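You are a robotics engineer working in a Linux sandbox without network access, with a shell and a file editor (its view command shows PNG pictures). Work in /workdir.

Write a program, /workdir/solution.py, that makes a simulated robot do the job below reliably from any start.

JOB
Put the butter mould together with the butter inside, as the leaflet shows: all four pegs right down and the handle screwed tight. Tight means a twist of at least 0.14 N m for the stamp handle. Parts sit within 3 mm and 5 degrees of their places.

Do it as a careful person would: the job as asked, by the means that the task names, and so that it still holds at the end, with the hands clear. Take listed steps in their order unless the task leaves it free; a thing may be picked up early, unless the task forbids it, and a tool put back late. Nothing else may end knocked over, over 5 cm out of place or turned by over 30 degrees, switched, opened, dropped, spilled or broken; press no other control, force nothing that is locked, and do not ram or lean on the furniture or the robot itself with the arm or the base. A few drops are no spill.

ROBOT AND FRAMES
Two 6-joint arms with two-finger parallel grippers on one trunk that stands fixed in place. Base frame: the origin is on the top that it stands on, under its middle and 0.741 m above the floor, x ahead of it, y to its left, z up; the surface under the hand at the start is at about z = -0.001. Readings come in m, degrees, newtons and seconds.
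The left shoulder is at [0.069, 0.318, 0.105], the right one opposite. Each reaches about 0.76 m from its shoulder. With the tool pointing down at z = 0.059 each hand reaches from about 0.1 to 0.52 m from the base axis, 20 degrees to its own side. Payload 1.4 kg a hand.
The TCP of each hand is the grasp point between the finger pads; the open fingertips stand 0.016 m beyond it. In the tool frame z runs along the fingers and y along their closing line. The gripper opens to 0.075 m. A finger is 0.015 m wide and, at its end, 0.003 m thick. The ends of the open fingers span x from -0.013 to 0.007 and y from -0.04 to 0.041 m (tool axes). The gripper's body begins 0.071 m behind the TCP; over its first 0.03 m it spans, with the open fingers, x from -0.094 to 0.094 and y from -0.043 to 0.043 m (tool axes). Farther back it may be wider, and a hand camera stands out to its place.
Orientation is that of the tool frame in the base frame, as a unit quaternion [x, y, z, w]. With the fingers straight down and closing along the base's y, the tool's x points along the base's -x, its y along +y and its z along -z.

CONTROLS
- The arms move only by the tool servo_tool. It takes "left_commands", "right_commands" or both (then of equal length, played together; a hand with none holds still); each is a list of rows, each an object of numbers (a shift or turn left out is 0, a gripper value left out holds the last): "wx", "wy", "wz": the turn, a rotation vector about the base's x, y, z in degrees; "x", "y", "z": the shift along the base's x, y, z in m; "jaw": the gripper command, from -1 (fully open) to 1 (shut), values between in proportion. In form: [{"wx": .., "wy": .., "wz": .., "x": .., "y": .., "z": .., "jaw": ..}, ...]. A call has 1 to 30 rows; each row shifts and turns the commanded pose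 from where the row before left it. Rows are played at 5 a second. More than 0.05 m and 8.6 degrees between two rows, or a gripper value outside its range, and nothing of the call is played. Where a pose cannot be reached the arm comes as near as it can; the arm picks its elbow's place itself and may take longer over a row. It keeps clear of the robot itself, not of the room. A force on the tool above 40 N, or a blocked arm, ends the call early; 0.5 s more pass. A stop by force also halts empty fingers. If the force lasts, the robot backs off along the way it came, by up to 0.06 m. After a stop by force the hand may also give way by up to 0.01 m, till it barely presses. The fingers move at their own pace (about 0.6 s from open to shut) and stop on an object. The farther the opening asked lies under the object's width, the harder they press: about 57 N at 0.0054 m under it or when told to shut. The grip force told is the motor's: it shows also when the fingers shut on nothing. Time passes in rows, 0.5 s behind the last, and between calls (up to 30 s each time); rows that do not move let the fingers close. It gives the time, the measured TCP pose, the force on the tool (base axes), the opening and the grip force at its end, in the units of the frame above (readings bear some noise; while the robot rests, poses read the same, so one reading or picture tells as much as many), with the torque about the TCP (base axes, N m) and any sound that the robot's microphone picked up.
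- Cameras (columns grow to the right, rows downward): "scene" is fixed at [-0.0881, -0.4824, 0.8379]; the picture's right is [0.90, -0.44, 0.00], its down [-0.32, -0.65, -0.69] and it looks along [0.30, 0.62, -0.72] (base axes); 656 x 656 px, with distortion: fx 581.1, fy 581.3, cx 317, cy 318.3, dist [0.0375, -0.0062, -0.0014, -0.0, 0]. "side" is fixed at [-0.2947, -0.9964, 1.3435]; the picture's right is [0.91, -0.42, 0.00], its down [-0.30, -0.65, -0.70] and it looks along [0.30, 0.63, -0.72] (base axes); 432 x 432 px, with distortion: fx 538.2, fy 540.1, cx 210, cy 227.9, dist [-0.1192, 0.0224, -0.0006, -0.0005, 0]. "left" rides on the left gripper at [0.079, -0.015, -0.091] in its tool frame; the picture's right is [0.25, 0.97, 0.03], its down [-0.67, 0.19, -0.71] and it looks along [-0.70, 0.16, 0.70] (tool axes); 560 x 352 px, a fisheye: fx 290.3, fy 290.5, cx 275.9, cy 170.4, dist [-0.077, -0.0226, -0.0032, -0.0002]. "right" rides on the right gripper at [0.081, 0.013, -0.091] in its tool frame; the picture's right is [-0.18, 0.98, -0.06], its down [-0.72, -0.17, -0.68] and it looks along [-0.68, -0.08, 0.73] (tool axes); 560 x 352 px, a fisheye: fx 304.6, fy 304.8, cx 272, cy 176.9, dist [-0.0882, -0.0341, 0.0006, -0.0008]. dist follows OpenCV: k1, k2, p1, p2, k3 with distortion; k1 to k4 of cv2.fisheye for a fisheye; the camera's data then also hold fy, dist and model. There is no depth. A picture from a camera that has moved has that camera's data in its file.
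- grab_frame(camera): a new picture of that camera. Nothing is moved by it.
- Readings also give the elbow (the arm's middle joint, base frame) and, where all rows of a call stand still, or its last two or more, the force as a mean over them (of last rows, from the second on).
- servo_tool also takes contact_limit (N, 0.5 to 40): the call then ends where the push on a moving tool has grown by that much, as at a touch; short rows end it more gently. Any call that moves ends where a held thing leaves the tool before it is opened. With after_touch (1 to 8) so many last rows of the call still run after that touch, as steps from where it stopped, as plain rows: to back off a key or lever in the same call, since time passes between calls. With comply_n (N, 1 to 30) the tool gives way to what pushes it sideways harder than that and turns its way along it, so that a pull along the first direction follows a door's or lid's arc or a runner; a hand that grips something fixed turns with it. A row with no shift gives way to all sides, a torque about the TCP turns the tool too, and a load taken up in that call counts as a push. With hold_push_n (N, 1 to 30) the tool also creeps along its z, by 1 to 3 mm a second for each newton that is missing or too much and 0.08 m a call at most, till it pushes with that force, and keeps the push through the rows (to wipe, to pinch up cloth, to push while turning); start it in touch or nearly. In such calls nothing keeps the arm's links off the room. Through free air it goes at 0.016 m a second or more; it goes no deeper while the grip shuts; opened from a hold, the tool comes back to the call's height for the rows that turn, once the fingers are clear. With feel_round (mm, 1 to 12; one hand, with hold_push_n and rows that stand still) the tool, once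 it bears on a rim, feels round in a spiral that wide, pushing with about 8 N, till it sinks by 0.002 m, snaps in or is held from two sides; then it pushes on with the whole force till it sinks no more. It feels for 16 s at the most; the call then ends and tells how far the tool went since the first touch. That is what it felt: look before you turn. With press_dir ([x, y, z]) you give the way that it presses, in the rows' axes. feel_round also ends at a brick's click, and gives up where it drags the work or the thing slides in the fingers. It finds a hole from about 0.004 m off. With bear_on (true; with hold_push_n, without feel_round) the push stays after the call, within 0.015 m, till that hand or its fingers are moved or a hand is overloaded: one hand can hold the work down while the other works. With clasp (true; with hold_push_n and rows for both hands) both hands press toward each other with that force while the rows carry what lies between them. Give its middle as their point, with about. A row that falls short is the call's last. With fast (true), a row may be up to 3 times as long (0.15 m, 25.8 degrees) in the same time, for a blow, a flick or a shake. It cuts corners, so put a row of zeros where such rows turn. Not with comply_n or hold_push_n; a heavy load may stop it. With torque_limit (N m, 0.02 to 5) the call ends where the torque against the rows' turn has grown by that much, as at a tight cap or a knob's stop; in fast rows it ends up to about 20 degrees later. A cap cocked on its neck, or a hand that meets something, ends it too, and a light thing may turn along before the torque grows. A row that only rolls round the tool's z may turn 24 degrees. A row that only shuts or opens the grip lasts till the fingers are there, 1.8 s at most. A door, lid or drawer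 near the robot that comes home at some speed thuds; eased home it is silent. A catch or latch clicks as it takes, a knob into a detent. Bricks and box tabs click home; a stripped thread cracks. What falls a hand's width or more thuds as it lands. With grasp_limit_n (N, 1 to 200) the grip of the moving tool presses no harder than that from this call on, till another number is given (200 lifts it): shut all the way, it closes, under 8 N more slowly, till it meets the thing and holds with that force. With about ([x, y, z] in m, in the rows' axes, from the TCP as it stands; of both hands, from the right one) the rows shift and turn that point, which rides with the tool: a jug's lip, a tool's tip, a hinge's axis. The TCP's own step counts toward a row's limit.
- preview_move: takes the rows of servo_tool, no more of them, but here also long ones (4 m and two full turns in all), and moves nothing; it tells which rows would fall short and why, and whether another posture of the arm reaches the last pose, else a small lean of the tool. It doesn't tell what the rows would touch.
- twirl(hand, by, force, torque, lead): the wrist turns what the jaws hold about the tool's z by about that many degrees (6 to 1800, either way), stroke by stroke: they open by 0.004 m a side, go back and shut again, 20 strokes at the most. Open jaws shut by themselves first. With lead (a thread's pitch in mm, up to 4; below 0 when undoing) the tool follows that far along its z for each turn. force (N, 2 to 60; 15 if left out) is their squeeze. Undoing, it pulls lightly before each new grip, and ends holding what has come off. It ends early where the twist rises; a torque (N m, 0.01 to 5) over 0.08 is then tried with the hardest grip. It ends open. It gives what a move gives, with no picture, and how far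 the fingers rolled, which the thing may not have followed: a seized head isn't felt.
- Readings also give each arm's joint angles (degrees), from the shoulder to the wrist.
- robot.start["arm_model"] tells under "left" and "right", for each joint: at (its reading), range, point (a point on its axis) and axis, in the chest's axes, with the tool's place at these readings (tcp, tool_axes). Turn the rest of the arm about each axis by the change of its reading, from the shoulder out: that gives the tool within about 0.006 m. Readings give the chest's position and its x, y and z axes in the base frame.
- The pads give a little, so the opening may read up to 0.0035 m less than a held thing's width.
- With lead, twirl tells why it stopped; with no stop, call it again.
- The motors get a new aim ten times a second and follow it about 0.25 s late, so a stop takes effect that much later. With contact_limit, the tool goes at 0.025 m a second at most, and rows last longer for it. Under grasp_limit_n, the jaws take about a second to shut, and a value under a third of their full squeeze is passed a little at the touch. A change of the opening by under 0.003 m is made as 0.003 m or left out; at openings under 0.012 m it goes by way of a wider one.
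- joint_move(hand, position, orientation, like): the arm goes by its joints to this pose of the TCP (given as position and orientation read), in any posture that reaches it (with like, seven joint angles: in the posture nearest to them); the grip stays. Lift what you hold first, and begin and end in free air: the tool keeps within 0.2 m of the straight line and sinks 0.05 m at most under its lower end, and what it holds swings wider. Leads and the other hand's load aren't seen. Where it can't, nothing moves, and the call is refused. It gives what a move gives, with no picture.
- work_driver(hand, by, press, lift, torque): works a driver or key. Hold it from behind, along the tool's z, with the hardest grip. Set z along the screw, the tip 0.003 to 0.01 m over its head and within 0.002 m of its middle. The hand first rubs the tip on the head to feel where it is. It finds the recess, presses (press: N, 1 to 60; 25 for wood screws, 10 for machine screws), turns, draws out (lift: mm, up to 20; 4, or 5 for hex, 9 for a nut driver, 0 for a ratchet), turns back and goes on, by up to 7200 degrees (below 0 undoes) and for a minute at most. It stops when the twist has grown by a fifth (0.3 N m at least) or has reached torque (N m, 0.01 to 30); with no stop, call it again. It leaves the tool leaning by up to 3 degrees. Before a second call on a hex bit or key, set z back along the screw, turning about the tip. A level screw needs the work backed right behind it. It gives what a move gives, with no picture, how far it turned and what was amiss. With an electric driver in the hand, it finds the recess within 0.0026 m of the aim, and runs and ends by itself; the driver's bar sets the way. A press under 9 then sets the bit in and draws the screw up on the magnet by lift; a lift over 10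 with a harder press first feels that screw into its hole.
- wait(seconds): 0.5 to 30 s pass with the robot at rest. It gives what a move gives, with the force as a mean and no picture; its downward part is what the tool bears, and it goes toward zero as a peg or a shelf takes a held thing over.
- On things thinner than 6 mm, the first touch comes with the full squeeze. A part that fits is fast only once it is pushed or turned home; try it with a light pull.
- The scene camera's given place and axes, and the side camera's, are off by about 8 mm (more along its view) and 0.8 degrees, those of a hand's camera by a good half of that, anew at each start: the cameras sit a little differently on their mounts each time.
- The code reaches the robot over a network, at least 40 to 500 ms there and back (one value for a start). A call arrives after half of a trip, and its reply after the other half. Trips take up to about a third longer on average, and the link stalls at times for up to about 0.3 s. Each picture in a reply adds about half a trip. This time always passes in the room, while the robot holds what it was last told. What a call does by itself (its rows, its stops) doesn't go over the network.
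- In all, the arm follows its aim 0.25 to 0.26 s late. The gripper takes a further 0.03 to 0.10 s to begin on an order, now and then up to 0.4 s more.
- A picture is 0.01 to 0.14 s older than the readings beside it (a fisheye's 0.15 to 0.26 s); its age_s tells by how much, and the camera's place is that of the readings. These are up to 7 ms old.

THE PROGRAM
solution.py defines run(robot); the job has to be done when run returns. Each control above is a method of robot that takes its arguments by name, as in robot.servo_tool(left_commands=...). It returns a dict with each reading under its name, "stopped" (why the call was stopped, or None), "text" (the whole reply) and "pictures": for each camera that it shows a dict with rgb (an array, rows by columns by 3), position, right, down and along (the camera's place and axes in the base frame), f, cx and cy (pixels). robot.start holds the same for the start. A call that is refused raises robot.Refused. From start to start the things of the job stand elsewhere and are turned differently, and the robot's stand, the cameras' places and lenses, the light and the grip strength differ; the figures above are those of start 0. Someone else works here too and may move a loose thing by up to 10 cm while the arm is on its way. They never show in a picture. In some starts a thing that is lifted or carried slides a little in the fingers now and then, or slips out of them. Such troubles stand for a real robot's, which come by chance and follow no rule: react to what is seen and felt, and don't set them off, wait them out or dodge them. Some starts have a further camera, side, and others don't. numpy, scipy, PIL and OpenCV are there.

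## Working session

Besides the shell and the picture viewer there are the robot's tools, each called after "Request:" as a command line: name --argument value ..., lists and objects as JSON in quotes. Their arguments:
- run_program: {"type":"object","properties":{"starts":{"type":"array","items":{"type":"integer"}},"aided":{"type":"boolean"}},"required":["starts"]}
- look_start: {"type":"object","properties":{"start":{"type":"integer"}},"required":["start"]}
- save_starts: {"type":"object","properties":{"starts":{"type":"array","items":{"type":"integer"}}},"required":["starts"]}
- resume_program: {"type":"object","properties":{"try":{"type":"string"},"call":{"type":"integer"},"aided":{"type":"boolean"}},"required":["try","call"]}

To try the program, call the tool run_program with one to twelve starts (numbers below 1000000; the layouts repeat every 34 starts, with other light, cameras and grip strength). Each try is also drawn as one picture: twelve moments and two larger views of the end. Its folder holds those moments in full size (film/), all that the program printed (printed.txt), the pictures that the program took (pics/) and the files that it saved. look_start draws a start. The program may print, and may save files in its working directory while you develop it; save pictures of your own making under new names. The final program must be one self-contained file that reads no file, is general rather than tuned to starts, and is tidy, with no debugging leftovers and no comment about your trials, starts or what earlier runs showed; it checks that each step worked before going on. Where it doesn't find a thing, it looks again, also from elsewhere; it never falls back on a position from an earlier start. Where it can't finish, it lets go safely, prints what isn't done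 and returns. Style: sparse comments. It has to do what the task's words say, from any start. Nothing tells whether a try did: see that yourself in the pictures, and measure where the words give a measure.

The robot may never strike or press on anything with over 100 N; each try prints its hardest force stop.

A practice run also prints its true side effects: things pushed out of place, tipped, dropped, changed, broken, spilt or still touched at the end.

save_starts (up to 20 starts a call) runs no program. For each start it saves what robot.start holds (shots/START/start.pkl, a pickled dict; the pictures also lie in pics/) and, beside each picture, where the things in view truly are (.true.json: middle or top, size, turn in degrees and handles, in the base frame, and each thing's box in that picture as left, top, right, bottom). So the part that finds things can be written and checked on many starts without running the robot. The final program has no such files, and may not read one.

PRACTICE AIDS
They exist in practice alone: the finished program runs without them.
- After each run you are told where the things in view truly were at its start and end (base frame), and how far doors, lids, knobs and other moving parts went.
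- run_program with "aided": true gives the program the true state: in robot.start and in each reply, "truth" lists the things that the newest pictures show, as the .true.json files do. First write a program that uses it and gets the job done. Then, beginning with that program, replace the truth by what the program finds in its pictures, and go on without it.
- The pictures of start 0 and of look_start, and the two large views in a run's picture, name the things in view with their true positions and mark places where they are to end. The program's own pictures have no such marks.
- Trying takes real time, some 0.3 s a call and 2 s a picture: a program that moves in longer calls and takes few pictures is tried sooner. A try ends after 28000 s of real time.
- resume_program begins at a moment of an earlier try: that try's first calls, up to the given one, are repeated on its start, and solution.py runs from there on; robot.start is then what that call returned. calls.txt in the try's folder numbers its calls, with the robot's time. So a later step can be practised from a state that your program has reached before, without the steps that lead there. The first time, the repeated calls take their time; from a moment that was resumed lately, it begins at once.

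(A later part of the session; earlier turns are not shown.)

```bash
cd /workdir && cat src/i_survey.py src/k_plan.py
```

```text
# ---------------------------------------------------------------- looking round

TABLE = np.array([(x, y) for x in range(50, 810, 150) for y in range(-750, 760, 150)])
GROUND = np.mgrid[-200:900:12, -900:900:12, 0:1].T[0]
HAUNTS = np.array([(x, y, 15) for x in range(60, 620, 180) for y in range(-630, 640, 180)])
YAWS = {"leaflet": range(0, 360, 12), "board": range(0, 180, 10), "rack": range(0, 360, 10), "jar": [0],
        "peg holder": range(0, 180, 10), "handle": range(0, 360, 20), "peg": range(0, 360, 15)}
FIXED, RAW, TUNED = (5, 0.5), (8, 3), (1.5, 0.4)  # how far off a camera's pose may be
WIDE, NARROW = (18, 10, 5, 3), (8, 4, 3)
IN_HAND = np.array([1.2, 0.4, 0.8, 0.7, 2, 0.7])

# The poses in which a part rests on a level face.
RESTS = {
    "long side": [pose()],
    "end piece": [pose()],
    "peg": [pose(Z * 7) @ turn(Y * 90) @ pose(-Z * 34)],
    "butter": [pose()],
    "stamp": [pose()],
    "handle": [pose(Z * 16.2) @ turn(Y * 85) @ pose(-Z * 25), pose()],
}


def fallen(kind):
    """The poses in which a part may have come to lie or lean, on the table or on something low."""
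    poses = [turn(X * lean) for lean in (0, -30, 30, -62, 62, 90)] if kind in PLATES else RESTS[kind]
    return [pose(Z * (height - apply(T, SHAPES[kind].points)[:, 2].min())) @ T for T in poses for height in (0, 21)]


def assemblage(kind):
    """A thing as it rests on the table, with what it holds."""
    root = Thing(kind, pose())
    if kind == "rack":
        return [root] + [Thing(plate, pose((0, y, 10)), root, (4, 0.6, 0.3, 2, 0.3, 0.7)) for plate, y, _ in SLOTS]
    if kind == "peg holder":
        return [root] + [Thing("peg", pose((x, 0, 6)), root, (0.7, 0.7, 0.3, 1.2, 1.2, 0)) for x in (-69, -23, 23, 69)]
    return [root]


def around(point):
    return point[:2] + np.array(list(itertools.product((-65, 65), repeat=2)))


def leeway(root, shift, yaw):
    """A loose part may lie askew on something; the trays stand level."""
    return level(shift, yaw, min(shift, 3) * (root.kind in RESTS))


class Lookout(Scene):
    def __init__(self, robot):
        super().__init__(robot)
        self.tuned = []
        self.board = None
        balls = [arm.balls(arm.q[None], arm.width) for arm in self.arms]
        self.ground = np.vstack([ring(r + 20, 0, count=8) + c for centres, radii in balls for c, r in zip(centres[0], radii)])[:, :2]

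    def doubt(self, view):
        return FIXED if not view.arm else TUNED if view.arm in self.tuned else RAW

    def make_way(self, arm):
        if not self.other(arm).held:
            self.park(self.other(arm))

    def note_table(self, view):
        """Widens the known part of the table by what a view shows. Beyond it there may be a wall."""
        share, inside = view.picture.sample(paint_shares(view)["table"].astype(np.float32), apply(inv(view.eye()), GROUND))
        seen = inside & (share > 0.7) & (unit(view.eye()[:3, 3] - GROUND)[..., 2] > 0.3)
        self.ground = np.vstack([self.ground, GROUND[cv2.erode(seen.astype(np.uint8), np.ones((3, 3))) > 0, :2]])
        self.walls = ConvexHull(self.ground).equations
        return view

    def sweep(self):
        """Pictures of the whole table, from high above it and from the fixed cameras."""
        def roomy(q):
            return self.clearance(arm, q[None], 75)[0] > 10

        views = []
        for camera, data in self.robot.start["pictures"].items():
            self.note_table(View(data, self.arms, next((a for a in self.arms if a.hand == camera), None)))
        for arm in self.arms:
            arm.parking = TUCKED + arm.q * (1, 0, 0, 0, 0, 1)
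            arm.follow([arm.parking])
            self.note_table(self.view(arm.hand))
        for arm in self.arms:
            for swing, width in ((-65, 75), (-25, 8), (15, 75), (55, 30)):
                postures = TUCKED + arm.outward * np.array([(swing - less, 0, 0, 0, 30, -90) for less in (0, 15, 30)])
                for q in list(filter(roomy, postures))[:1]:
                    arm.open(width)
                    self.travel(arm, q)
                    views.append(self.note_table(self.view(arm.hand)))
            arm.open()
            arm.parking = next(filter(roomy, TUCKED + np.outer(range(65, -11, -15), np.eye(6)[0]) * arm.outward), arm.parking)
            log("parking", arm.parking, len(views))  #DEV
            self.park(arm)
        return views + [self.note_table(self.view(camera)) for camera in self.robot.start["pictures"] if camera not in HANDS]

    def fit_mount(self, arm, views):
        """Corrects the hand camera's place by where it sees the fingers."""
        def tools(mount, reaches):
            for view in views:
                nodes = gripper(Node(None, inv(mount), spread=(4, 0.2)), view.width, traced=True)
                fit(view.picture, nodes, reaches)
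                yield nodes[2].support + nodes[3].support, nodes[0]

        best = max(tools(arm.mount, (30, 20, 10, 5, 3)), key=lambda item: item[0])[1].T
        shifts = [offset(best, tool.T) for _, tool in tools(inv(best), (5, 3, 3))]
        arm.mount = inv(best @ twist(np.median(shifts, 0)))

    def face(self, point, near):
        """Turns a hand's camera on a point from a new place. Gives the arm, or None."""
        for arm in sorted(self.tuned or self.arms, key=lambda a: (not a.held, norm(FOOT[a.hand] - point))):
            self.make_way(arm)
            if not arm.held and arm.width < 70:
                arm.open()
            for q in sorted(self.viewpoints(arm, point, near, 12), key=lambda q: abs(norm(q - arm.q) - 40)):
                if self.route(arm, q, 40) is not None:
                    self.travel(arm, q, 40)
                    return arm
        return None

    def glimpse(self, point, near):
        arm = self.face(point, near)
        return [self.view(arm.hand)] if arm else []

    def find(self, views, family, spots, least, yaws=None, rests=None):
        """Moves the family to where the views show it best. Tells whether they do."""
        root, others = family[0], [t for t in self.things if t not in family]
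        before, leads = root.T, []
        for view, root.T in itertools.product(views, rests or RESTS.get(root.kind, [before])):
            found = proposals(view, family, others, spots, yaws or YAWS.get(root.kind, range(0, 180, 12)))
            leads += [(score, move @ root.T, view) for score, move in found[:3]]
        root.T, best = before, None
        spreads = {**dict.fromkeys(family), root: level(15, 8, 10) if rests else leeway(root, 15, 8)}
        top = (0, 0)  #DEV
        for score, T, view in sorted(leads, key=lambda lead: -lead[0])[:12]:
            match = Match(view, others + family, spreads, self.doubt(view), (14, 8, 5, 3), {root: T})
            top = max(top, (score, match.support(*family)), key=sum)  #DEV
            if score + match.support(*family) > least:
                least, best = score + match.support(*family), match
        if best:
            best.accept()
        log("find", root.kind, bool(best), "%.2f+%.2f" % top, root.centre(), best and best.view.arm and best.view.arm.hand, error(root))  #DEV
        return best is not None

    def confirm(self, family, **options):
        """Tells whether a closer view shows the family at the same place."""
        root = family[0]
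        for _ in range(2):
            before = root.centre()
            views = self.glimpse(before, 190 + root.shape.radius)
            if self.find(views, family, [before[:2]], 1.2, **options) and norm(root.centre() - before) < 35:
                return True
        return False

    def hunt(self, family, points, **options):
        """Looks at one point after the other until the family is found."""
        return any(self.find(self.glimpse(point, 250 + family[0].shape.radius), family, around(point), 1.2, **options)
                   and self.confirm(family, **options) for point in points)

    def seek(self, root):
        """Finds a thing again that was moved or has fallen."""
        last = root.centre() * (1, 1, 0) + Z * 20
        points = [last] * 3 + sorted(HAUNTS, key=lambda point: norm(point - last))
        options = dict(rests=fallen(root.kind)) if root.kind in RESTS else dict(yaws=range(-40, 41, 8))
        if not self.hunt(self.family(root), points, **options):
            raise Trouble(f"the {root.kind} is not to be found")

    def discover(self, views, kind):
        family = assemblage(kind)
        if not (self.find(views, family, TABLE, 1.15) and self.confirm(family) or self.hunt(family, sorted(HAUNTS, key=norm) * 2)):
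            raise Trouble(f"the {kind} is not to be found")
        self.things += family
        return family[0]

    def tune(self, arm):
        """Learns the arm's errors from views of the board."""
        board, known = self.board, self.board.T
        self.make_way(arm)
        postures = self.viewpoints(arm, board.centre(), 235, 300)
        sightings, used = [], []
        for _ in range(min(24, len(postures))):
            apart = norm((postures[:, None] - (used or [np.median(postures, 0)])) / (1, 1, 1, 1, 1, 2.5)).min(1)
            used.append(postures[apart.argmax() if used else apart.argmin()])
            path = self.route(arm, used[-1], 50)
            if path is None or not arm.follow(path):
                continue
            view = self.view(arm.hand)
            match = Match(view, self.things, {board: None}, (12, 4), (40, 25, 12, 6, 3, 3)[min(len(sightings), 2):])
            if match.support(board) < 0.65:
                before = board.centre()
                if not self.find([view], [board], around(before), 1.35, range(-40, 41, 8)):
                    continue
                if norm(board.centre() - before) > 15:
                    sightings = []
                match = Match(view, self.things, {board: None}, (12, 4), (6, 3))
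            scatter = match.slack.scatter + np.diag([0.4] * 3 + [0.15] * 3) ** 2
            sightings.append((view.read, view.way, inv(board.T) @ match.tool(), np.linalg.inv(np.linalg.cholesky(scatter))))
            placed, misfit = arm.calibrate(sightings, board.T, 25)
            log("tune", arm.hand, len(sightings), "sup %.2f misfit %.1f" % (match.support(board), misfit), placed[:3, 3], arm.errors[0])  #DEV
            if misfit > 6:
                sightings = sightings[-1:]
                placed, _ = arm.calibrate(sightings, board.T, 25)
            board.T = placed
            if len(sightings) == 8:
                if self.tuned and norm(offset(known, placed)) < 14:
                    board.T, _ = arm.calibrate(sightings, known, 0.5)
                self.tuned.append(arm)
                return

    def survey(self):
        views = self.sweep()
        for arm in self.arms:
            self.fit_mount(arm, [view for view in views if view.arm is arm])
        for kind in ("leaflet", "jar", "tile"):
            family = assemblage(kind)
            self.things += family * self.find(views, family, TABLE, 1.25)
        behind = next((t.T[:2, 1] for t in self.things if t.kind == "leaflet"), X[:2])  # the leaflet has its back to the wall
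        self.walls = self.walls[self.walls[:, :2] @ behind > 0.7]
        self.board = self.discover(views, "board")
        for arm in sorted(self.arms, key=lambda a: norm(FOOT[a.hand] - self.board.centre())):
            self.tune(arm)
        if not self.tuned:
            raise Trouble("no hand sees the board well enough")
        for thing in self.things[:-1]:
            self.find(views, [thing], [thing.centre()[:2]], 1.25)
        for kind in ("rack", "peg holder", "butter", "stamp", "handle"):
            self.discover(views, kind)

    def look(self, arm, root, wide=False, loose=()):
        """Updates a thing, what stands on it and what the hand holds from a new picture."""
        view, family, held = self.view(arm.hand), self.family(root), arm.held
        spreads = {t: t.spread for t in family + self.family(held)}
        if root:
            spreads[root] = leeway(root, 6, 3) if wide else leeway(root, 1.5, 0.6)
        spreads.update(loose)
        match = Match(view, self.things, spreads, TUNED, WIDE if wide else NARROW)
        log("look", "%.2f" % match.support(*family), "slack", offset(pose(), match.slack.T), *["| %s %.2f/%d c%.2f %s" % (t.kind, match.support(t), match.nodes[t].count, match.colour(t), offset(t.T, match.pose(t))) for t in spreads if t is root or t is held or t in loose])  #DEV
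        if root and match.support(*family) < 0.5:
            raise Lost(root)
        match.accept()
        arm.slack = view.slack
        if held and match.support(held) < 0.6:
            self.follow_slide(view, held, match.support(held))
        return match

    def follow_slide(self, view, part, support):
        """Looks for the held part at other places in the fingers."""
        slides = [pose(PAD + (x, 0, z), rot(Y * tilt)) @ pose(-PAD) @ part.T
                  for x, z, tilt in itertools.product((0, -5, 5), (0, 6), (0, -12, 12))]
        best = max((Match(view, self.things, {part: IN_HAND * (3, 1, 4, 1, 3, 1)}, None, (12, 6, 3), {part: T})
                    for T in slides), key=lambda match: match.support(part))
        log("slide? %.2f -> %.2f" % (support, best.support(part)), offset(part.T, best.pose(part)))  #DEV
        if best.support(part) > max(support + 0.2, 0.55):
            part.rest(part.parent, best.pose(part), 1.5 * IN_HAND)


# ---------------------------------------------------------------- choosing a hand and a grasp

ASKEW = 100  # the cost of a grasp that is only good for moving a part to a better place


def holds(points, tilts, skews=(0,), cost=0):
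    """Grasps at points of a part, the better points first, tilted about the closing line and skewed across it."""
    return [(point, skew, tilt, cost + rank / 2 + (point[0] / 45) ** 4 + abs(skew) / 3)
            for rank, point in enumerate(points) for skew in skews for tilt in tilts]


class Handling:
    """How a kind of part is taken. Grasps are tool poses in the part's frame; turns leave the part as it is."""

    def __init__(self, size, weight, draw, options, step=180, symmetry=None, tilt=(0, 20), flip=None):
        self.size, self.weight, self.draw, self.symmetry = size, weight, draw, symmetry or step
        flips = [pose()] + ([pose(Z * flip, rot(X * 180))] if flip else [])
        self.turns = np.array([F @ turn(Z * a) for F in flips for a in range(0, 360, self.symmetry)])
        grasps, costs = [], []
        for F, a, (point, skew, lean, cost) in itertools.product(flips, range(0, 360, step), options):
            end_on = np.exp(-((lean + 42) / 16) ** 2) * (self.symmetry < 180)  # the camera looks along a round part
            grasps.append(F @ turn(Z * a) @ pose(point, rot(X * skew) @ rot(Y * lean) @ DOWN) @ pose(-PAD))
            costs.append(cost + ((lean - tilt[0]) / tilt[1]) ** 2 + 8 * end_on)
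        self.grasps, self.costs = np.array(grasps), np.array(costs)

    def width(self, grasp):
        """The opening at which the fingers hold the part."""
        return np.round(self.size[0] * norm(grasp[..., :2, 1]) + self.size[1] * abs(grasp[..., 2, 1]))


EDGEWISE = (holds([(x, -4.5, 32) for x in (35, 10, 47, -25)], (0, 15, 30), [90], ASKEW)
            + holds([(x, -7, 32) for x in (35, 10, 47, -25)], (0, -20, -40), [90], ASKEW + 2))
HANDLING = {
    "long side": Handling((14, 64), 0.8, 16, holds([(-18, 0, 44), (5, 0, 44), (30, 0, 44), (-44, 0, 48), (-66, 0, 36)],
                                                   range(-60, 41, 10)) + EDGEWISE, flip=64),
    "end piece": Handling((12, 64), 0.55, 16, holds([(-8, 0, 47), (-16, 0, 50), (4, 0, 48), (56, 0, 50), (-56, 0, 52)],
                                                    range(-60, 31, 10)) + EDGEWISE, flip=64),
    "peg": Handling((14, 0), 0.05, 34, holds([(0, 0, 60)], range(-60, 41, 10)) + holds([(6.3, 0, 57)], (50, 60), cost=3)
                    + holds([(-2.5, 0, 55)], (-50, -60, -68), cost=3) + holds([(4, 0, 50)], (90, 110, 130), cost=ASKEW)
                    + holds([(-4, 0, 50)], [-90], cost=ASKEW) + holds([(-6.3, 0, 50)], (-110, -130), cost=ASKEW), 30, tilt=(-8, 20)),
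    "butter": Handling((52, 28), 2.2, 10, holds([(0, 0, 35)], range(-50, 31, 10))
                       + holds([(0, 0, 27)], range(-50, 31, 10), (-10, 10, -20, 20), ASKEW), tilt=(-10, 9)),
    "stamp": Handling((12, 0), 0.6, 10, holds([(0, 0, 26.5)], range(-50, 31, 10)), 30, 180, (0, 17)),
    "handle": Handling((34, 11), 0.2, 10, holds([(0, 0, 36)], range(-135, 136, 5))
                       + holds([(0, 0, 36)], range(-135, 136, 5), (-25, 25, -45, 45), ASKEW), 30, tilt=(0, 45)),
}

# For each kind: how far out it meets the rim, how well it is aimed, how it may lie once seated, and how it has to.
FITS = {
    "long side": (11.5, (0.9, 0.5, 1.2, 1.5, 1, 0.4), (3, 0.7, 0.1, 0.3, 0.1, 0.6), (6, 2.5, 2, 3, 2, 2.5)),
    "end piece": (34, (1.5, 0.8, 0.5, 0.6, 1.5, 0.7), (3, 0.8, 0.1, 0.1, 0.3, 1.5), (2.5, 2.5, 2, 2, 3, 3)),
    "peg": (30, (0.5, 0.5, 1, 1.2, 1.2, 10), (0.5, 0.5, 0.2, 1, 1, 0), (2.5, 2.5, 2, 5, 5, 180)),
    "butter": (54, (0.6, 0.5, 2, 1, 1.2, 1), (1.5, 1.5, 0.2, 0.2, 0.2, 1.5), (6, 6, 4, 6, 5, 6)),
    "stamp": (10, (0.5, 0.6, 1.2, 1.5, 1.2, 0.5), (1.5, 1.5, 0.2, 0.3, 0.3, 2), (3.5, 3.5, 2.5, 4, 3, 4.5)),
    "handle": (5.5, (0.5, 0.5, 1, 1.5, 1.5, 10), (0.5, 0.5, 0.5, 1, 1, 0), (2.5, 2.5, 3, 6, 6, 180)),
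    "table": (0, (4, 4, 2, 2, 2, 6), None, None),
}


class Seat:
    """A place for a kind of part on a base, or on the table. The part comes from the side that way points to."""

    def __init__(self, kind, base, T, way=Z, part=None):
        self.kind, self.base, self.T, self.way, self.part = kind, base, T, way, part
        self.rim, self.aim, self.spread, self.allowed = FITS[kind if base else "table"]
        self.root, self.via, self.filled = base and base.root(), self, False
        self.bias = np.zeros(3)  # what touch has shown the pictures to be off by
        self.beyond = 2.5 if way[2] else 3.5  # how far past the seat a push is aimed
        self.fall = 40 if base and kind == "butter" else 0  # the fingers do not fit in beside the butter

    def frame(self):
        return self.base.world() if self.base else pose()

    def tool(self, shift, lean=0 * Z):
        return self.frame() @ pose(self.T[:3, 3] + self.bias + shift, rot(lean) @ self.T[:3, :3]) @ inv(self.part.T)

    def miss(self):
        T = inv(self.frame()) @ self.part.world()
        return np.r_[T[:3, 3] - self.T[:3, 3], rotvec(T[:3, :3] @ self.T[:3, :3].T)]

    def out(self):
        return self.miss()[:3] @ self.way

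    def entered(self):
        aside = self.miss() - np.r_[self.way * self.out(), 0, 0, 0]
        twisted = HANDLING[self.kind].symmetry == 180 and abs(aside[5]) > 20
        return -8 < self.out() < max(self.rim - 3, 4) and norm(aside[:3]) < 7 and norm(aside[3:5]) < 12 and not twisted

    def snagged(self):
        """The butter tips in the fingers where an end of it meets the rim. The aim then shifts away from that end."""
        tipped = np.sign(self.miss()[4]) if self.fall and abs(self.miss()[4]) > 6 else 0
        self.bias[0] = np.clip(self.bias[0] + 1.8 * tipped, -3.6, 3.6)
        return tipped != 0


def edgewise(grasp):
    return abs(grasp[..., 2, 1]) > 0.9


def upward(tool):
    """The steepest way along the pads."""
    return unit(Z - tool[..., :3, 1] * tool[..., 2:3, 1])


def lifted(tool, by):
    tool = tool.copy()
    tool[..., :3, 3] += by * upward(tool)
    return tool


class Planner(Lookout):
    def strains(self, arm, part, tools, shifts, opening, beside=None):
        """The cost of each tool pose, moved through these shifts; infinite where it cannot be done."""
        cost = np.zeros(len(tools))
        postures = [arm.solve(pose(shift) @ tools) for shift in shifts]
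        for q in postures:
            spare = arm.spare(q)
            lean = (0.5 - spare[:, 3]).clip(0, 4)  # leaning the tool a little relieves the wrist
            spare = (spare + np.outer(lean, np.eye(6)[3])) / (6, 6, 6, 3, 10, 6)
            strain = ((2 - spare).clip(0) ** 2).sum(1) / 2 + (q[:, 4] / 45) ** 2 + 4 * lean
            cost += np.where(spare.min(1) > 0.15, strain, np.inf)
        beside = self.other(arm).parking if beside is None else beside
        for q, margin in zip(postures + [None], (0, 0, 10)):
            able = np.isfinite(cost)
            if able.any():
                q = q[able] if not margin else arm.reach(lifted(tools[able], 60))
                room = self.clearance(arm, q, opening, [part], beside=beside) - margin
                cramped = (1 - arm.own_room(*arm.balls(q, opening)) / 25).clip(0) ** 2 * 8
                cost[able] += np.where(room > 0, (1 - room / 6).clip(0) ** 2 * 4 + cramped, np.inf)
        return cost / len(shifts)

    def grasps(self, arm, part, at, beside=None):
        """The different grasps by which an arm can take a part from a pose, and their costs."""
        how = HANDLING[part.kind]
        tools, openings = at @ how.grasps, how.width(how.grasps) + 8
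        usable = (abs(tools[:, 2, 1]) < (0.72 if part.kind in PLATES else 0.35)) & (tools[:, 2, 2] < -0.3)
        cost = np.full(len(tools), np.inf)
        for opening in np.unique(openings[usable]):
            chosen = usable & (openings == opening)
            cost[chosen] = self.strains(arm, part, tools[chosen], [0 * Z, how.draw * Z], opening, beside)
        alike = (cost + how.costs).reshape(len(how.turns), -1)
        best = (alike.argmin(0) * alike.shape[1] + np.arange(alike.shape[1]))[np.isfinite(alike.min(0))]
        return how.grasps[best], alike.ravel()[best]

    def carry(self, arm, part, grasps, costs, seat):
        """The cheapest way for one arm to bring a part to a seat: cost, grasp, the part's turn."""
        how, frame = HANDLING[part.kind], seat.frame()
        if not len(grasps):
            return np.inf, None, None
        tools = (frame @ seat.T @ how.turns[:, None] @ grasps).reshape(-1, 4, 4)
        shifts = np.outer((seat.fall, seat.rim + 4), frame[:3, :3] @ seat.way)
        cost = self.strains(arm, part, tools, shifts, how.size[0] + 6).reshape(len(how.turns), -1)
        cost = cost + (costs if seat.base else 0.3 * costs) + np.where(edgewise(grasps), np.inf, 0)
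        turned, grasp = np.unravel_index(cost.argmin(), cost.shape)
        far = norm(FOOT[arm.hand] - tools[0, :3, 3])
        unsteady = far / 300 + (max(far - 380, 0) / 40) ** 2 * (seat.fall > 0)
        return cost.min() + unsteady, grasps[grasp], how.turns[turned]

    def direct(self, part, at, seat):
        """The cheapest way for either arm to bring a part from a pose to a seat: cost, grasp, arm."""
        options = [(*self.carry(arm, part, *self.grasps(arm, part, at), seat)[:2], arm) for arm in self.tuned]
        cost, grasp, arm = min(options, key=lambda option: option[0])
        return cost if cost < ASKEW else np.inf, grasp, arm

    def free_spots(self, part, count=8):
        spots = np.mgrid[140:500:30, -330:331:30, 0:1].reshape(3, -1).T.astype(float)
        room = self.distance(spots + Z * 10, [part], table=False) - part.shape.radius
        room = np.min([room] + [norm((spots - foot)[:, :2]) - 170 for foot in (Z, *FOOT.values())], 0)
        merit = np.where(room > 8, np.minimum(room, 60) - norm(spots - (300, 0, 0)) / 8, -np.inf)
        for _ in range(count):
            if np.isfinite(merit.max()):
                yield spots[merit.argmax()]
                merit[norm(spots - spots[merit.argmax()]) < 85] = -np.inf

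    def stopover(self, part, choices, seat):
        """The best place on the table for changing the grasp, given each arm's grasps: cost, grasp, arm, place."""
        best = np.inf, None, None, None
        for spot, rest in itertools.product(self.free_spots(part), RESTS[part.kind]):
            for yaw in range(0, HANDLING[part.kind].symmetry if rest[2, 2] > 0.9 else 360, 30):
                place = Seat(part.kind, None, flat(*spot, yaw) @ rest, part=part)
                cost, grasp, arm = min(((*self.carry(arm, part, *hold, place)[:2], arm) for arm, hold in choices.items()),
                                       key=lambda option: option[0])
                if cost < best[0]:
                    cost += min(1.5 * self.direct(part, place.T, seat)[0], 60 + norm(spot - (300, 0, 0)) / 10)
                if cost < best[0]:
                    best = cost, grasp, arm, place
        return best

    def meeting(self, giver, seat):
        """The best posture in which to hold out a part to the other hand, and that hand's grasp."""
        part, taker, best = giver.held, self.other(giver), (np.inf, None, None)
        places = np.array([flat(x, y, 210, yaw) @ turn(X * lean) @ pose(-part.shape.centre) for x, y, yaw, lean in
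                           itertools.product((230, 330), (-90, 0, 90), range(0, 360, 30), (0, -35, 35, 180, -145, 145))])
        postures = giver.solve(places @ inv(part.T))
        able = np.flatnonzero(giver.spare(postures).min(1) > 8)
        for k in able[self.clearance(giver, postures[able], 75, load=giver.cargo(), beside=taker.parking) > 35]:
            grasps, costs = self.grasps(taker, part, places[k], postures[k])
            costs = costs + (postures[k, 4] / 45) ** 2
            if costs.min(initial=ASKEW) < min(best[0], ASKEW):
                onward = self.carry(taker, part, grasps, costs, seat)[:2], (costs.min() + 25, grasps[costs.argmin()])
                best = min([best] + [(*option, postures[k]) for option in onward], key=lambda option: option[0])
        if taker not in self.tuned or best[1] is None:
            raise Trouble(f"the {part.kind} cannot be set upright")
        return best[2], best[1]
```

```bash
cd /workdir && cat src/m_job.py; cat src/z_dev.py
```

```text
# ---------------------------------------------------------------- the job

PARTS = 2 * PLATES + 4 * ("peg",) + ("butter", "stamp", "handle")
TRIES = 1.5 * np.array([(0, 0), (1, 0), (-1, 0), (0, 1), (0, -1), (2, 0), (-2, 0)])  # aims along and across the view
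PITCH, THREAD = 1.75, 2160  # the stud takes six turns
STRIDE = 6  # degrees between the poses of a stroke
TIGHT = 0.25  # N m beyond the running torque


class Job(Planner):
    def __init__(self, robot):
        super().__init__(robot)
        self.seats, self.tight = [], False

    def pick(self, arm, part, grasp):
        """Grips a part. Tells whether it did, which it does not where the part has moved."""
        width = HANDLING[part.kind].width(grasp)

        def tool(up=0.0):
            return lifted(part.world() @ grasp, up)

        def stays(wide, limit):
            before = part.centre()
            match = self.look(arm, part.root(), wide)
            log("part %.2f/%d c%.2f" % (match.support(part), match.nodes[part].count, match.colour(part)), error(part))  #DEV
            if match.support(part) < 0.3:
                part.rest(None, part.world())
                raise Lost(part)
            return norm(part.centre() - before) < limit

        self.make_way(arm)
        above = ((apply(part.world(), part.shape.points) - tool()[:3, 3]) @ upward(tool())).max() + 28
        self.travel(arm, arm.reach(tool(above + 20)))
        if not stays(True, 15):
            return False
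        arm.line(tool(above))
        if not stays(False, 6):
            return False
        goal = tool()
        opening = max([min(width + extra, 75) for extra in (26, 18, 12, 8)],
                      key=lambda w: min(self.clearance(arm, arm.solve(goal)[None], w, [part])[0], (w - width) / 2))
        arm.open(opening)
        if arm.line(goal):
            arm.settle(goal, (1.2, 0.7, 1.2, 1, 1.5, 1), PAD, goal[:3, :3], 5)
        if norm(offset(arm.world(), goal)) > 9:
            self.withdraw(arm)
            raise Lost(part.root())
        if part.kind == "butter":
            arm.grip_softly(HANDLING["butter"].size[0])
        else:
            arm.grip()
        log("gripped %.1f" % arm.width, arm.reply[arm.hand + "_grasp_force"], offset(arm.world(), goal))  #DEV
        if not min(width, 52) - 5 < arm.width < width + 3:
            arm.open(max(opening, arm.width + 8))
            self.withdraw(arm)
            raise Lost(part.root())
        part.rest(arm, twist(offset(arm.world(), goal) * (1, 0, 1, 0, 1, 0)) @ inv(grasp), IN_HAND)
        arm.held, arm.grasp, arm.load = part, grasp, HANDLING[part.kind].weight
        return True

    @staticmethod
    def withdraw(arm):
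        arm.line(lifted(arm.world(), 42), 5)
        arm.open()

    def fetch(self, seat):
        """Takes up a part for a seat, by a grasp that brings it there or to a stopover."""
        parts = [seat.part] if seat.part else [t for t in self.things if t.kind == seat.kind and t.root() is not self.board]
        cost, grasp, arm, part = min(((*self.direct(p, p.world(), seat), p) for p in parts), key=lambda option: option[0])
        place, seated = seat, seat.part and seat.entered()
        if cost > 10 or seated:
            choices = {a: self.grasps(a, part, part.world()) for a in self.tuned}
            other = (np.inf,) if seated else self.stopover(part, choices, seat)
            if other[0] < 1.5 * cost - (6 if seat.fall else 14):
                cost, grasp, arm, place = other
            elif seated or not np.isfinite(cost):
                options = [(c, g, a) for a in choices for g, c in zip(*choices[a]) if seated or edgewise(g)]
                if not options:
                    raise Trouble(f"no hand can take the {seat.kind}")
                cost, grasp, arm = min(options, key=lambda option: option[0])
        log("PLAN", part.kind, arm.hand, "tilt %.0f cost %.1f" % (np.arctan2(-grasp[2, 0], -grasp[2, 2]) / RAD, cost), "direct" if place is seat else place.T[:3, 3])  #DEV
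        if self.pick(arm, part, grasp):
            seat.part, seat.via = part, place
            if not seated:
                arm.line(pose(Z * (HANDLING[part.kind].draw + 15)) @ arm.world(), 4, False)

    def hand_over(self, giver, seat):
        """A plate that was picked up by its edges is held out, and the other hand takes it by its faces."""
        posture, grasp = self.meeting(giver, seat)
        log("MEET", posture, inv(giver.held.T)[:3, 3], grasp[:3, 3])  #DEV
        self.make_way(giver)
        self.travel(giver, posture)
        giver.step(np.zeros(6))
        self.look(giver, None)
        if self.pick(self.other(giver), giver.held, grasp):
            giver.held, giver.load = None, 0.0
            giver.open()
            giver.line(giver.world() @ pose(-Z * 45))
            self.park(giver)

    def feel_board(self, arm, seat):
        """Sets the held part down on the board for a moment, since the pictures tell its height too roughly."""
        for _ in range(2):
            arm.step(arm.dip(seat.part.T[:3, 3], max(seat.miss()[2] + 3.5, 1)))
        arm.step(np.zeros(6))
        self.look(arm, seat.root)
        lowest = apply(seat.part.world(), seat.part.shape.points)[:, 2].min() - seat.T[2, 3]
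        seat.bias[2] = np.clip(lowest, -1.5, 3.5) + 1
        log("felt", lowest.round(1), seat.miss(), error(seat.part, seat))  #DEV

    def enter(self, arm, seat):
        """Brings the held part a little way into its seat."""
        part, way = seat.part, seat.way
        hover = seat.tool(way * (seat.rim + 7))
        top = max([apply(t.world(), t.shape.points)[:, 2].max() for t in self.family(seat.root)], default=0)
        self.make_way(arm)
        self.travel(arm, arm.reach(pose(Z * max(top + 20 - apply(hover, arm.cargo())[:, 2].min(), 20)) @ hover))
        self.look(arm, seat.root, True)
        if norm(offset(hover, seat.tool(way * (seat.rim + 7)))[:3]) > 5:
            return False
        arm.line(seat.tool(way * (seat.rim + 7) + 3 * (1 - way[2]) * Z))
        if not seat.base:
            return True
        if way[2]:
            self.look(arm, seat.root)
        else:
            self.feel_board(arm, seat)
        sight = (part.world() - arm.world() @ arm.mount)[:3, 3] @ seat.frame()[:3, :3]
        across, dips, drift = unit(np.cross(way, sight)), part.kind not in PLATES, np.zeros(3)
        for trial in TRIES @ (np.cross(across, way), across) * (0.4 if seat.fall else 1):
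            trial[2] = max(trial[2], -0.4)
            for last in (False, True):
                tip, start = part.T[:3, 3], seat.tool(way * (seat.rim + 3) + trial)
                if dips:
                    start = arm.place(arm.solve(seat.tool(way * (seat.rim - 0.5) + trial - drift)) + arm.dip(tip, -3.5))
                arm.settle(start, np.multiply(seat.aim, 1 if last else 2), tip, seat.frame()[:3, :3], 8 if last else 3)
                if not last:
                    self.look(arm, seat.root)
                log("settled", seat.miss(), "" if last else error(part, seat))  #DEV
            for _ in range(2):
                if dips:
                    arm.step(arm.dip(tip, seat.out() - seat.rim + (10 if seat.fall else 6)))
                else:
                    arm.push(seat.tool(way * (seat.rim - 6) + trial), 12, 1 if way[2] else 4)
                if seat.entered() or seat.out() > seat.rim - 1:
                    break
            strayed = seat.miss()[:3] - way * seat.out() - trial - seat.bias
            drift = (drift + 0.5 * strayed * (abs(strayed) > 0.5)).clip(-1.5, 1.5)
            self.look(arm, seat.root)
            log("pecked", seat.miss(), strayed, arm.reply[arm.hand + "_force"], error(part, seat))  #DEV
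            snagged = seat.snagged()
            if seat.entered() and not snagged:
                return True
            arm.line(seat.tool(way * (seat.rim + 5 + 8 * snagged)), 3, False)
            if snagged:
                return False
        raise Trouble(f"the {part.kind} does not go into its place")

    def put(self, arm, seat):
        """Takes the held part to its seat and lets go."""
        part, way = seat.part, seat.way
        opening = max(HANDLING[part.kind].size[0], arm.width) + 9
        if not (seat.base and seat.entered()) and not self.enter(arm, seat):
            return
        if seat.fall:
            heights = np.arange(22, seat.fall + 6, 2)
            room = self.clearance(arm, arm.solve(np.array([seat.tool(Z * h) for h in heights])), opening)
            part.rest(arm, part.T, IN_HAND * (0.08, 0.08, 0.08, 0.08, 1, 0.08))  # the walls hide too much of it
            if not self.hover(arm, seat, heights[np.minimum(room, 3).argmax()]):
                part.rest(arm, part.T, 2 * IN_HAND)
                arm.line(seat.tool(Z * (seat.rim + 13)), 3, False)
                return
        elif way[2]:
            outward = X * np.sign(seat.T[0, 3])
            for pull in (0, 1.5, 3):
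                arm.push(seat.tool(outward * pull - seat.beyond * way), 9, 1)
                log("pushed", seat.miss())  #DEV
                if seat.out() < 2.5 or part.kind != "peg":
                    break
                arm.line(seat.tool(outward * (pull + 1.5) + Z * (seat.out() + 2)), 3, False)
        else:
            arm.push(seat.tool(-0.2 * Z - seat.beyond * way, 0.8 * np.cross(Z, way)), 8, 4)
            log("pushed", seat.miss())  #DEV
        self.release(arm, seat, opening)

    def hover(self, arm, seat, height):
        """Centres the held part over its seat. Tells whether it hangs free."""
        arm.line(seat.tool(Z * height), 3, False)
        for _ in range(4):
            self.look(arm, seat.root, not seat.fall)
            log("hover", seat.miss(), error(seat.part, seat))  #DEV
            if seat.snagged():
                return False
            before = arm.q
            arm.settle(seat.tool(Z * height), seat.aim, apply(seat.part.T, 15 * Z), seat.frame()[:3, :3], 5)
            if abs(arm.q - before).max() < 0.5:
                break
        log("hovered", seat.miss())  #DEV
        return True

    def release(self, arm, seat, opening):
        part, way = seat.part, seat.way
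        arm.step(np.zeros(6))
        out = seat.out()
        shift = (seat.miss()[:3] - way * out) * (1, 1, 0) + way * out * (out > 1.5 and not seat.fall)
        arm.let_go()
        part.rest(seat.base, seat.T, seat.spread)
        part.T = pose(shift) @ seat.T
        arm.open(opening)
        self.withdraw(arm)
        if seat.base:
            self.inspect(seat, arm)

    def inspect(self, seat, arm=None):
        """Notes whether the part is seen to sit right. If not, it gets a second and a third look from elsewhere."""
        part = seat.part
        for again in (not arm, True, True):
            if again:
                arm = self.face(part.centre(), 200) or arm or self.tuned[0]
            match = self.look(arm, self.board, True, {part: np.maximum(seat.spread, (1.5, 1.5, 1.5, 1.5, 1.5, 0))})
            seen = match.support(part) > (0.62 if seat.fall else 0.5)
            seat.filled = seen and (abs(seat.miss()) < seat.allowed).all()
            log("RESULT", part.kind, seat.filled, "%.2f/%d c%.2f" % (match.support(part), match.nodes[part].count, match.colour(part)), seat.miss(), error(part, seat))  #DEV
            if seat.filled:
                return
        if not seen:
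            part.rest(None, part.world())
            self.seek(part)

    def deliver(self, arm, seat):
        """Takes the held part to where it is bound, or to a place on the table if its grasp does not allow that."""
        def turned(place):
            return place and self.carry(arm, part, inv(part.T)[None], np.zeros(1), place)[2]

        part = arm.held
        for T in (part.T, inv(arm.grasp)):
            if turned(seat.via) is None:
                part.rest(arm, T, part.spread if T is part.T else IN_HAND / 100)
                seat.via = self.stopover(part, {arm: (inv(T)[None], np.zeros(1))}, seat)[3]
        if not seat.via:
            raise Trouble(f"the {part.kind} cannot be put anywhere")
        part.rest(arm, part.T @ inv(turned(seat.via)), part.spread)
        self.put(arm, seat.via)

    def fill(self, seat):
        """Takes the next step toward filling a seat. Tells whether it is filled."""
        arm = next((a for a in self.arms if a.held), None)
        checkpoint(self, "held" if arm else seat.kind)  #DEV
        if not arm:
            if not seat.filled:
                self.fetch(seat)
        elif seat.entered():
            self.put(arm, seat)
        elif edgewise(arm.grasp):
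            self.hand_over(arm, seat)
        else:
            self.deliver(arm, seat)
        return seat.filled

    def insist(self, step, seat):
        """Repeats a step until it has worked, finding again what gets lost on the way."""
        lost, troubles = None, []
        for _ in range(20):
            try:
                if lost and lost is seat.part and norm(seat.miss()[:2]) < 6 and seat.out() < seat.rim + 10:
                    lost.rest(seat.base, seat.T, seat.spread)
                    self.inspect(seat)
                elif lost:
                    self.seek(lost)
                lost = None
                if step(seat):
                    return
            except Lost as trouble:
                lost = None if isinstance(trouble.thing.parent, Arm) else trouble.thing
                log("LOST", trouble.thing.kind)  #DEV
            except Trouble as trouble:
                log("TROUBLE", trouble)  #DEV
                troubles.append(trouble)
                if len(troubles) == 3:
                    raise
        raise Trouble(f"the {seat.kind} does not stay in its place")

    def arc(self, handle, stroke, lead=0.0):
        """Tool poses round the handle's ball, over the middle of the mould."""
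        height = handle.world()[2, 3] + 33
        return np.array([pose(apply(self.board.T, Z * (height - lead * k * STRIDE / 360))) @ grasp
                         for k, grasp in enumerate(stroke)])

    def come_to(self, handle):
        """Puts open fingers round the handle. Gives the arm and the grasps through which it can turn."""
        options = []
        for arm, tilt in itertools.product(self.tuned, (0, -4, -8, -14)):
            ahead = self.board.centre() - FOOT[arm.hand]
            grasps = [turn(Z * (heading(ahead) + a)) @ turn(Y * tilt) @ pose(6 * Z, DOWN) for a in range(102, -103, -STRIDE)]
            able = self.strains(arm, handle, self.arc(handle, grasps), [0 * Z, -10 * Z], 48) < 2
            for good, run in itertools.groupby(zip(grasps, able), lambda item: item[1]):
                stroke = [grasp for grasp, _ in run]
                if good and len(stroke) > 5:
                    options.append((len(stroke) - norm(ahead) / 30 + tilt / 3, arm, stroke))
        if not options:
            raise Trouble("no hand can turn the handle")
        _, arm, stroke = max(options, key=lambda option: option[0])
        middle = [stroke[len(stroke) // 2]]
        log("STROKE", arm.hand, len(stroke), round(angle(-Z, stroke[0][:3, 2])))  #DEV
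        self.make_way(arm)
        self.travel(arm, arm.reach(pose(Z * 45) @ self.arc(handle, middle)[0]))
        self.look(arm, self.board, True)
        arm.open(48)
        arm.line(self.arc(handle, middle)[0])
        return arm, stroke

    def take_handle(self, arm, handle, grasp, force):
        if self.look(arm, self.board, True).support(handle) < 0.4:
            raise Trouble("the handle is off its stud")
        arm.settle(self.arc(handle, [grasp])[0], (1, 1, 1.5, 1.5, 1.5, 5), tries=4)
        arm.grip(force)
        if abs(arm.width - 32.5) > 4:
            arm.open(48)
            raise Trouble("the handle is not between the fingers")

    def screw(self, seat):
        """Turns the handle down in strokes, the last ones slowly, until it is tight."""
        handle, rolled, running = seat.part, 0, [0.07]
        handle.spread = (0.5, 0.5, 5, 1, 1, 0)
        arm, stroke = self.come_to(handle)
        span = STRIDE * (len(stroke) - 1)
        for _ in range(2 * THREAD // span):
            now = abs(arm.solve(self.arc(handle, stroke))[:, 5] - arm.q[5]).argmin()
            arm.follow(arm.reach(self.arc(handle, stroke[now::-1])), 35)
            force, pace = (40, 9) if rolled + span > THREAD - 100 or seat.out() < -7.5 else (18, 35)
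            self.take_handle(arm, handle, stroke[0], force)
            turning = arm.follow(arm.reach(self.arc(handle, stroke, PITCH)), pace, False, torque_limit=0.12)
            rolled += span
            log("stroke", pace, turning, arm.torque, seat.out().round(1), seat.base.T[:3, 3], error(handle))  #DEV
            if turning and arm.torque < np.median(running) + 0.12:
                running.append(arm.torque)
            elif self.tighten(arm, np.median(running) + TIGHT) and seat.out() < -5:
                arm.step(np.zeros(6))
                arm.open(48)
                self.withdraw(arm)
                return True
            arm.open(48)
        raise Trouble("the handle does not get tight")

    @staticmethod
    def tighten(arm, torque):
        """Leads the last joint ever farther while the others keep the hand over the stud. Tells whether it held."""
        start, urge = arm.world(), np.zeros(6)
        for _ in range(16):
            if arm.torque > torque:
                return True
            rolled = offset(start, arm.world())[5]
            arm.follow([arm.solve(start @ turn(Z * (rolled + 1)))], 6, False, urge)
            urge[5] -= 0.5 * (offset(start, arm.world())[5] < rolled + 0.8 and urge[5] > -3)
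            log("tighten", arm.torque, offset(start, arm.world()), urge[5])  #DEV
        return False

    def straighten(self, seat):
        """Tightening may leave the stamp askew. It is then lifted by the handle and set down in the middle."""
        stamp, handle = seat.part, self.seats[-1].part
        self.inspect(seat)
        if seat.filled and norm(seat.miss()[:2]) < 1.5 and abs(seat.miss()[5]) < 2.8:
            return True
        arm, stroke = self.come_to(handle)
        self.take_handle(arm, handle, stroke[len(stroke) // 2], 40)
        T = inv(arm.world()) @ stamp.world()
        stamp.rest(arm, pose(-Y * T[1, 3]) @ T, 1.5 * IN_HAND)
        arm.held, arm.load = stamp, HANDLING["stamp"].weight
        self.hover(arm, seat, 3)
        arm.step(arm.dip(stamp.T[:3, 3], seat.out()))
        self.release(arm, seat, 48)
        return False

    def review(self):
        """How far each part is off its place, by three views of the mould."""
        misses = []
        for _ in range(3):
            arm = self.face(self.board.centre() + Z * 45, 215) or self.tuned[0]
            self.look(arm, self.board, True, {s.part: (0.5, 0.5, 2, 1, 1, 0) for s in self.seats if s.kind == "peg"})
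            misses.append([seat.miss() for seat in self.seats])
            log("CREEP", np.array(misses[-1])[:4, 0], *[error(s.part, s)[5:].split("]")[0].split()[:2] for s in self.seats[:4]])  #DEV
        return np.median(misses, 0)

    def close_up(self, end):
        """The frame creeps in its play. Where it stands out, the end piece is pushed home again."""
        misses = self.review()
        for k in (2, 3, 2):
            end = self.seats[k]
            if max(misses[[0, 1, k], :3] @ end.way) > 1.9:
                end.filled, end.beyond, end.bias = False, 1.5, 0.6 * Z
                with contextlib.suppress(Trouble):
                    self.insist(self.fill, end)
                misses = self.review()
        for seat, miss in zip(self.seats[:8], misses):
            seat.filled = norm(miss[:3]) < 3 and norm(miss[3:5]) < 5
        return True

    def leaflet(self):
        """Where the parts belong, in the leaflet's order."""
        board = self.board
        sides = [Seat("long side", board, pose((0, s * 36.7, 20))) for s in SIGNS]
        yield from sides
        for s in SIGNS:
            end = Seat("end piece", board, flat(s * 61, 0, 20, 90), s * X)
            end.rim += max(s * side.part.T[0, 3] for side in sides)
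            yield end
        yield from (Seat("peg", side.part, pose((s * 75.6, 0, 14))) for s in SIGNS for side in sides)
        yield Seat("butter", board, pose(Z * 30))
        stamp = Seat("stamp", board, pose(Z * 74))
        yield stamp
        yield Seat("handle", stamp.part, pose(Z * 26.5))

    def work(self):
        self.survey()
        for seat in self.leaflet():
            self.seats.append(seat)
            if resumed(self, seat):  #DEV
                continue  #DEV
            self.insist(self.fill, seat)
        checkpoint(self, "screw")  #DEV
        self.insist(self.screw, self.seats[-1])
        self.tight = True
        self.insist(self.straighten, self.seats[-2])
        self.insist(self.close_up, self.seats[2])

    def stand_back(self):
        """Sets down what is still held and takes the hands clear."""
        for arm in sorted(self.arms, key=lambda a: not a.held):
            with contextlib.suppress(Trouble, self.robot.Refused):
                if arm.held and not any(seat.part is arm.held and seat.entered() for seat in self.seats):
                    self.set_aside(arm)
            with contextlib.suppress(Trouble, self.robot.Refused):
                if arm.held:
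                    arm.let_go()
                if arm.width < 70:
                    arm.open(arm.width + 9)
                    self.withdraw(arm)
                self.park(arm)

    def set_aside(self, arm):
        """Lowers the held part, as it hangs, on to a free spot of the table."""
        for spot in self.free_spots(arm.held):
            tool = flat(*spot, heading(spot - FOOT[arm.hand]) - arm.q[0]) @ pose(R=arm.world()[:3, :3])
            tool[2, 3] = 1 - apply(tool, arm.cargo())[:, 2].min()
            if np.isfinite(self.strains(arm, arm.held, tool[None], [0 * Z, 20 * Z], arm.width + 9)[0]):
                self.travel(arm, arm.reach(pose(Z * 40) @ tool))
                arm.line(tool)
                return

    def undone(self):
        missing = list(PARTS)
        for seat in self.seats:
            if seat.filled:
                missing.remove(seat.kind)
        return [f"{kind} not in its place" for kind in missing] + ["handle not tight"] * (not self.tight)


def run(robot):
    job = Job(robot)
    try:
        job.work()
    except (Trouble, robot.Refused) as trouble:
        print(f"Giving up: {trouble}.")
        log(traceback.format_exc())  #DEV
    job.stand_back()
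    print(f"Not done: {', '.join(job.undone())}." if job.undone() else "The mould is together and the handle is tight.")


# ================================================================ development only
import pickle, time, traceback
np.set_printoptions(precision=1, suppress=True, linewidth=200)
D = type("D", (), dict(pics=[], matches=[], calls=0, clock=0, truth=None, moves=[], out=None, states={}, forces=[], scene=None))


def log(*a):
    D.out = D.out or open("dev.txt", "w")
    print(f"[{D.calls} {D.clock:.0f}s p{len(D.pics) - 1} m{len(D.matches) - 1}]", *a, file=D.out, flush=True)


class Spy:
    def __init__(s, robot):
        s.r, s.start, s.Refused = robot, robot.start, robot.Refused

    def __getattr__(s, name):
        def f(**k):
            r = getattr(s.r, name)(**k)
            D.calls += 1
            D.clock = r.get("clock", D.clock)
            if name == "grab_frame":
                D.truth = r.get("truth")
                d = dict(r["pictures"][k["camera"]], truth=D.truth, camera=k["camera"])
                r["pictures"][k["camera"]]["index"] = len(D.pics)
                D.pics.append(dict(d, rgb=cv2.imencode(".jpg", np.asarray(d["rgb"]), [1, 97, cv2.IMWRITE_JPEG_SAMPLING_FACTOR, cv2.IMWRITE_JPEG_SAMPLING_FACTOR_444])[1]))
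            else:
                D.forces.append((D.calls, r.get("left_force"), r.get("right_force"), r.get("left_torque"), r.get("right_torque")))
                odd = [l for l in r["text"].splitlines() if not l.startswith(("clock", "left_", "right_", "chest", "left joints", "right joints"))]
                if odd or r.get("stopped"):
                    log("SAYS", name, odd, r.get("stopped"))
            return r
        return f


_view, _match, _follow, _step = View.__init__, Match.__init__, Arm.follow, Arm.step


def view_init(s, data, arms, arm=None):
    _view(s, data, arms, arm)
    s.index = data.get("index")
    if s.index is not None:
        D.pics[s.index]["arms"] = [(a.read, a.way, a.width, a.q) for a in arms]


def match_init(s, view, things, spreads, doubt, reaches, guesses=()):
    things = list(things)
    _match(s, view, things, spreads, doubt, reaches, guesses)
    D.matches.append(dict(pic=view.index, mount=view.mount(), tool=view.slack @ view.unslacked(), width=getattr(view, "width", None), doubt=doubt, reaches=reaches, slack=s.slack.T,
                          things=[(t.kind, things.index(t.parent) if t.parent in things else -1 if t.parent is None else -2, s.nodes[t].parent.prior @ s.nodes[t].T, s.pose(t), t in spreads, spreads.get(t), s.nodes[t].support, s.nodes[t].count) for t in things]))


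def follow(s, path, *a, **k):
    q = s.q
    ok = _follow(s, path, *a, **k)
    D.moves.append(("follow", s.hand, D.calls, q, np.array(path), s.q, s.angles(s.command), s.reply[s.hand + "_force"], a, k))
    return ok


def step(s, change, *a, **k):
    q = s.q
    ok = _step(s, change, *a, **k)
    D.moves.append(("step", s.hand, D.calls, q, change, s.q, s.angles(s.command), s.reply[s.hand + "_force"], a, k))
    return ok


View.__init__, Match.__init__, Arm.follow, Arm.step = view_init, match_init, follow, step


def checkpoint(job, tag):
    idx = lambda p: -1 if p is None else job.things.index(p) if isinstance(p, Thing) else p.hand
    D.states[D.calls] = dict(arms=[{k: getattr(a, k) for k in ("errors", "slack", "way", "doubt", "load", "mount", "command", "grip_width", "grasp", "shy", "parking")} for a in job.arms],
                             tuned=[a.hand for a in job.tuned], walls=job.walls, things=[(t.kind, t.T, idx(t.parent), {k: v for k, v in vars(t).items() if k not in ("kind", "T", "parent", "shape")}) for t in job.things])
    log("CHECKPOINT", tag)


def restore(job, S):
    for a, d in zip(job.arms, S["arms"]):
        vars(a).update(d)
        a.note(a.reply)
    job.walls = S["walls"]
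    job.tuned = [a for a in job.arms if a.hand in S["tuned"]]
    job.things = [Thing(k, T) for k, T, *_ in S["things"]]
    for t, (_, _, p, more) in zip(job.things, S["things"]):
        vars(t).update(more)
        t.parent = None if p == -1 else job.arms[HANDS.index(p)] if p in HANDS else job.things[p]
        if p in HANDS:
            t.parent.held = t
    job.board = next(t for t in job.things if t.kind == "board")


def resumed(job, seat):
    if not RESUME:
        return False
    for t in job.things:
        if t.kind == seat.kind and t.parent is seat.base and np.allclose(t.expected, seat.T):
            seat.part, seat.filled = t, True
            return True
    seat.part = next((a.held for a in job.arms if a.held), None)


NAMES = {'board': 'mould board', 'rack': 'slotted holder', 'butter': 'butter block', 'stamp': 'butter stamp', 'handle': 'stamp handle', 'tile': 'butter tile', 'jar': 'stoneware jar'}


def error(thing, seat=None):
    """truth minus estimate; with a seat, in the board's frame"""
    def near(t):
        c = [(np.array(u["centre"]) * 1000, u) for u in D.truth or [] if u["name"] == NAMES.get(t.kind, t.kind)]
        return min(c, key=lambda p: norm(p[0] - t.centre())) if c else (None, None)
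    D.z = next((u["foot_top_z"][0] * 1000 for u in D.truth or [] if u["name"] == "mould board"), getattr(D, "z", 0))
    p, u = near(thing)
    if p is None:
        return ""
    if seat and seat.base and near(seat.root)[0] is not None:
        b, v = near(seat.root)
        yaw = v["yaw"] + 180 * round((heading(seat.root.T[:, 0]) - v["yaw"]) / 180)
        p = apply(inv(flat(*b[:2], D.z, yaw)), p)
        return "true %s t%d err %s" % (p, u["tilt"], p - apply(inv(seat.root.T), thing.centre()))
    return "err %s" % (p - Z * D.z - thing.centre())


def verdict(robot):
    T = robot.grab_frame(camera="scene").get("truth")
    if not T:
        return
    b = next(u for u in T if u["name"] == "mould board")
    B = flat(b["centre"][0] * 1000, b["centre"][1] * 1000, b["foot_top_z"][0] * 1000, b["yaw"])
    goal = {"long side": (0, 36.7, 52, 0), "end piece": (61, 0, 52, 90), "peg": (75.6, 36.7, 68, None), "butter block": (0, 0, 52, 0), "butter stamp": (0, 0, 90, 0), "stamp handle": (0, 0, 116, None)}
    out = []
    for u in T:
        if u["name"] in goal:
            g = goal[u["name"]]
            out.append("%s %.1f/%d" % (u["name"].split()[-1], norm(abs(apply(inv(B), np.array(u["centre"]) * 1000)) - g[:3]), max(u["tilt"], 0 if g[3] is None else abs((u["yaw"] - b["yaw"] - g[3] + 90) % 180 - 90))))
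    log("VERDICT", ", ".join(out))


_run = run


def run(robot):
    t0 = time.process_time()
    try:
        robot = Spy(robot)
        if RESUME:
            D.calls, S = pickle.loads(RESUME)
            Job.survey = lambda job: restore(job, S)
        (experiment or _run)(robot)
        verdict(robot)
    except Exception:
        log(traceback.format_exc())
        print("CRASH", traceback.format_exc()[-300:])
    finally:
        log("END cpu %.0f" % (time.process_time() - t0))
        pickle.dump(dict(pics=D.pics, matches=D.matches, moves=D.moves, states=D.states, forces=D.forces), open("log.pkl", "wb"))


RESUME = experiment = None
```

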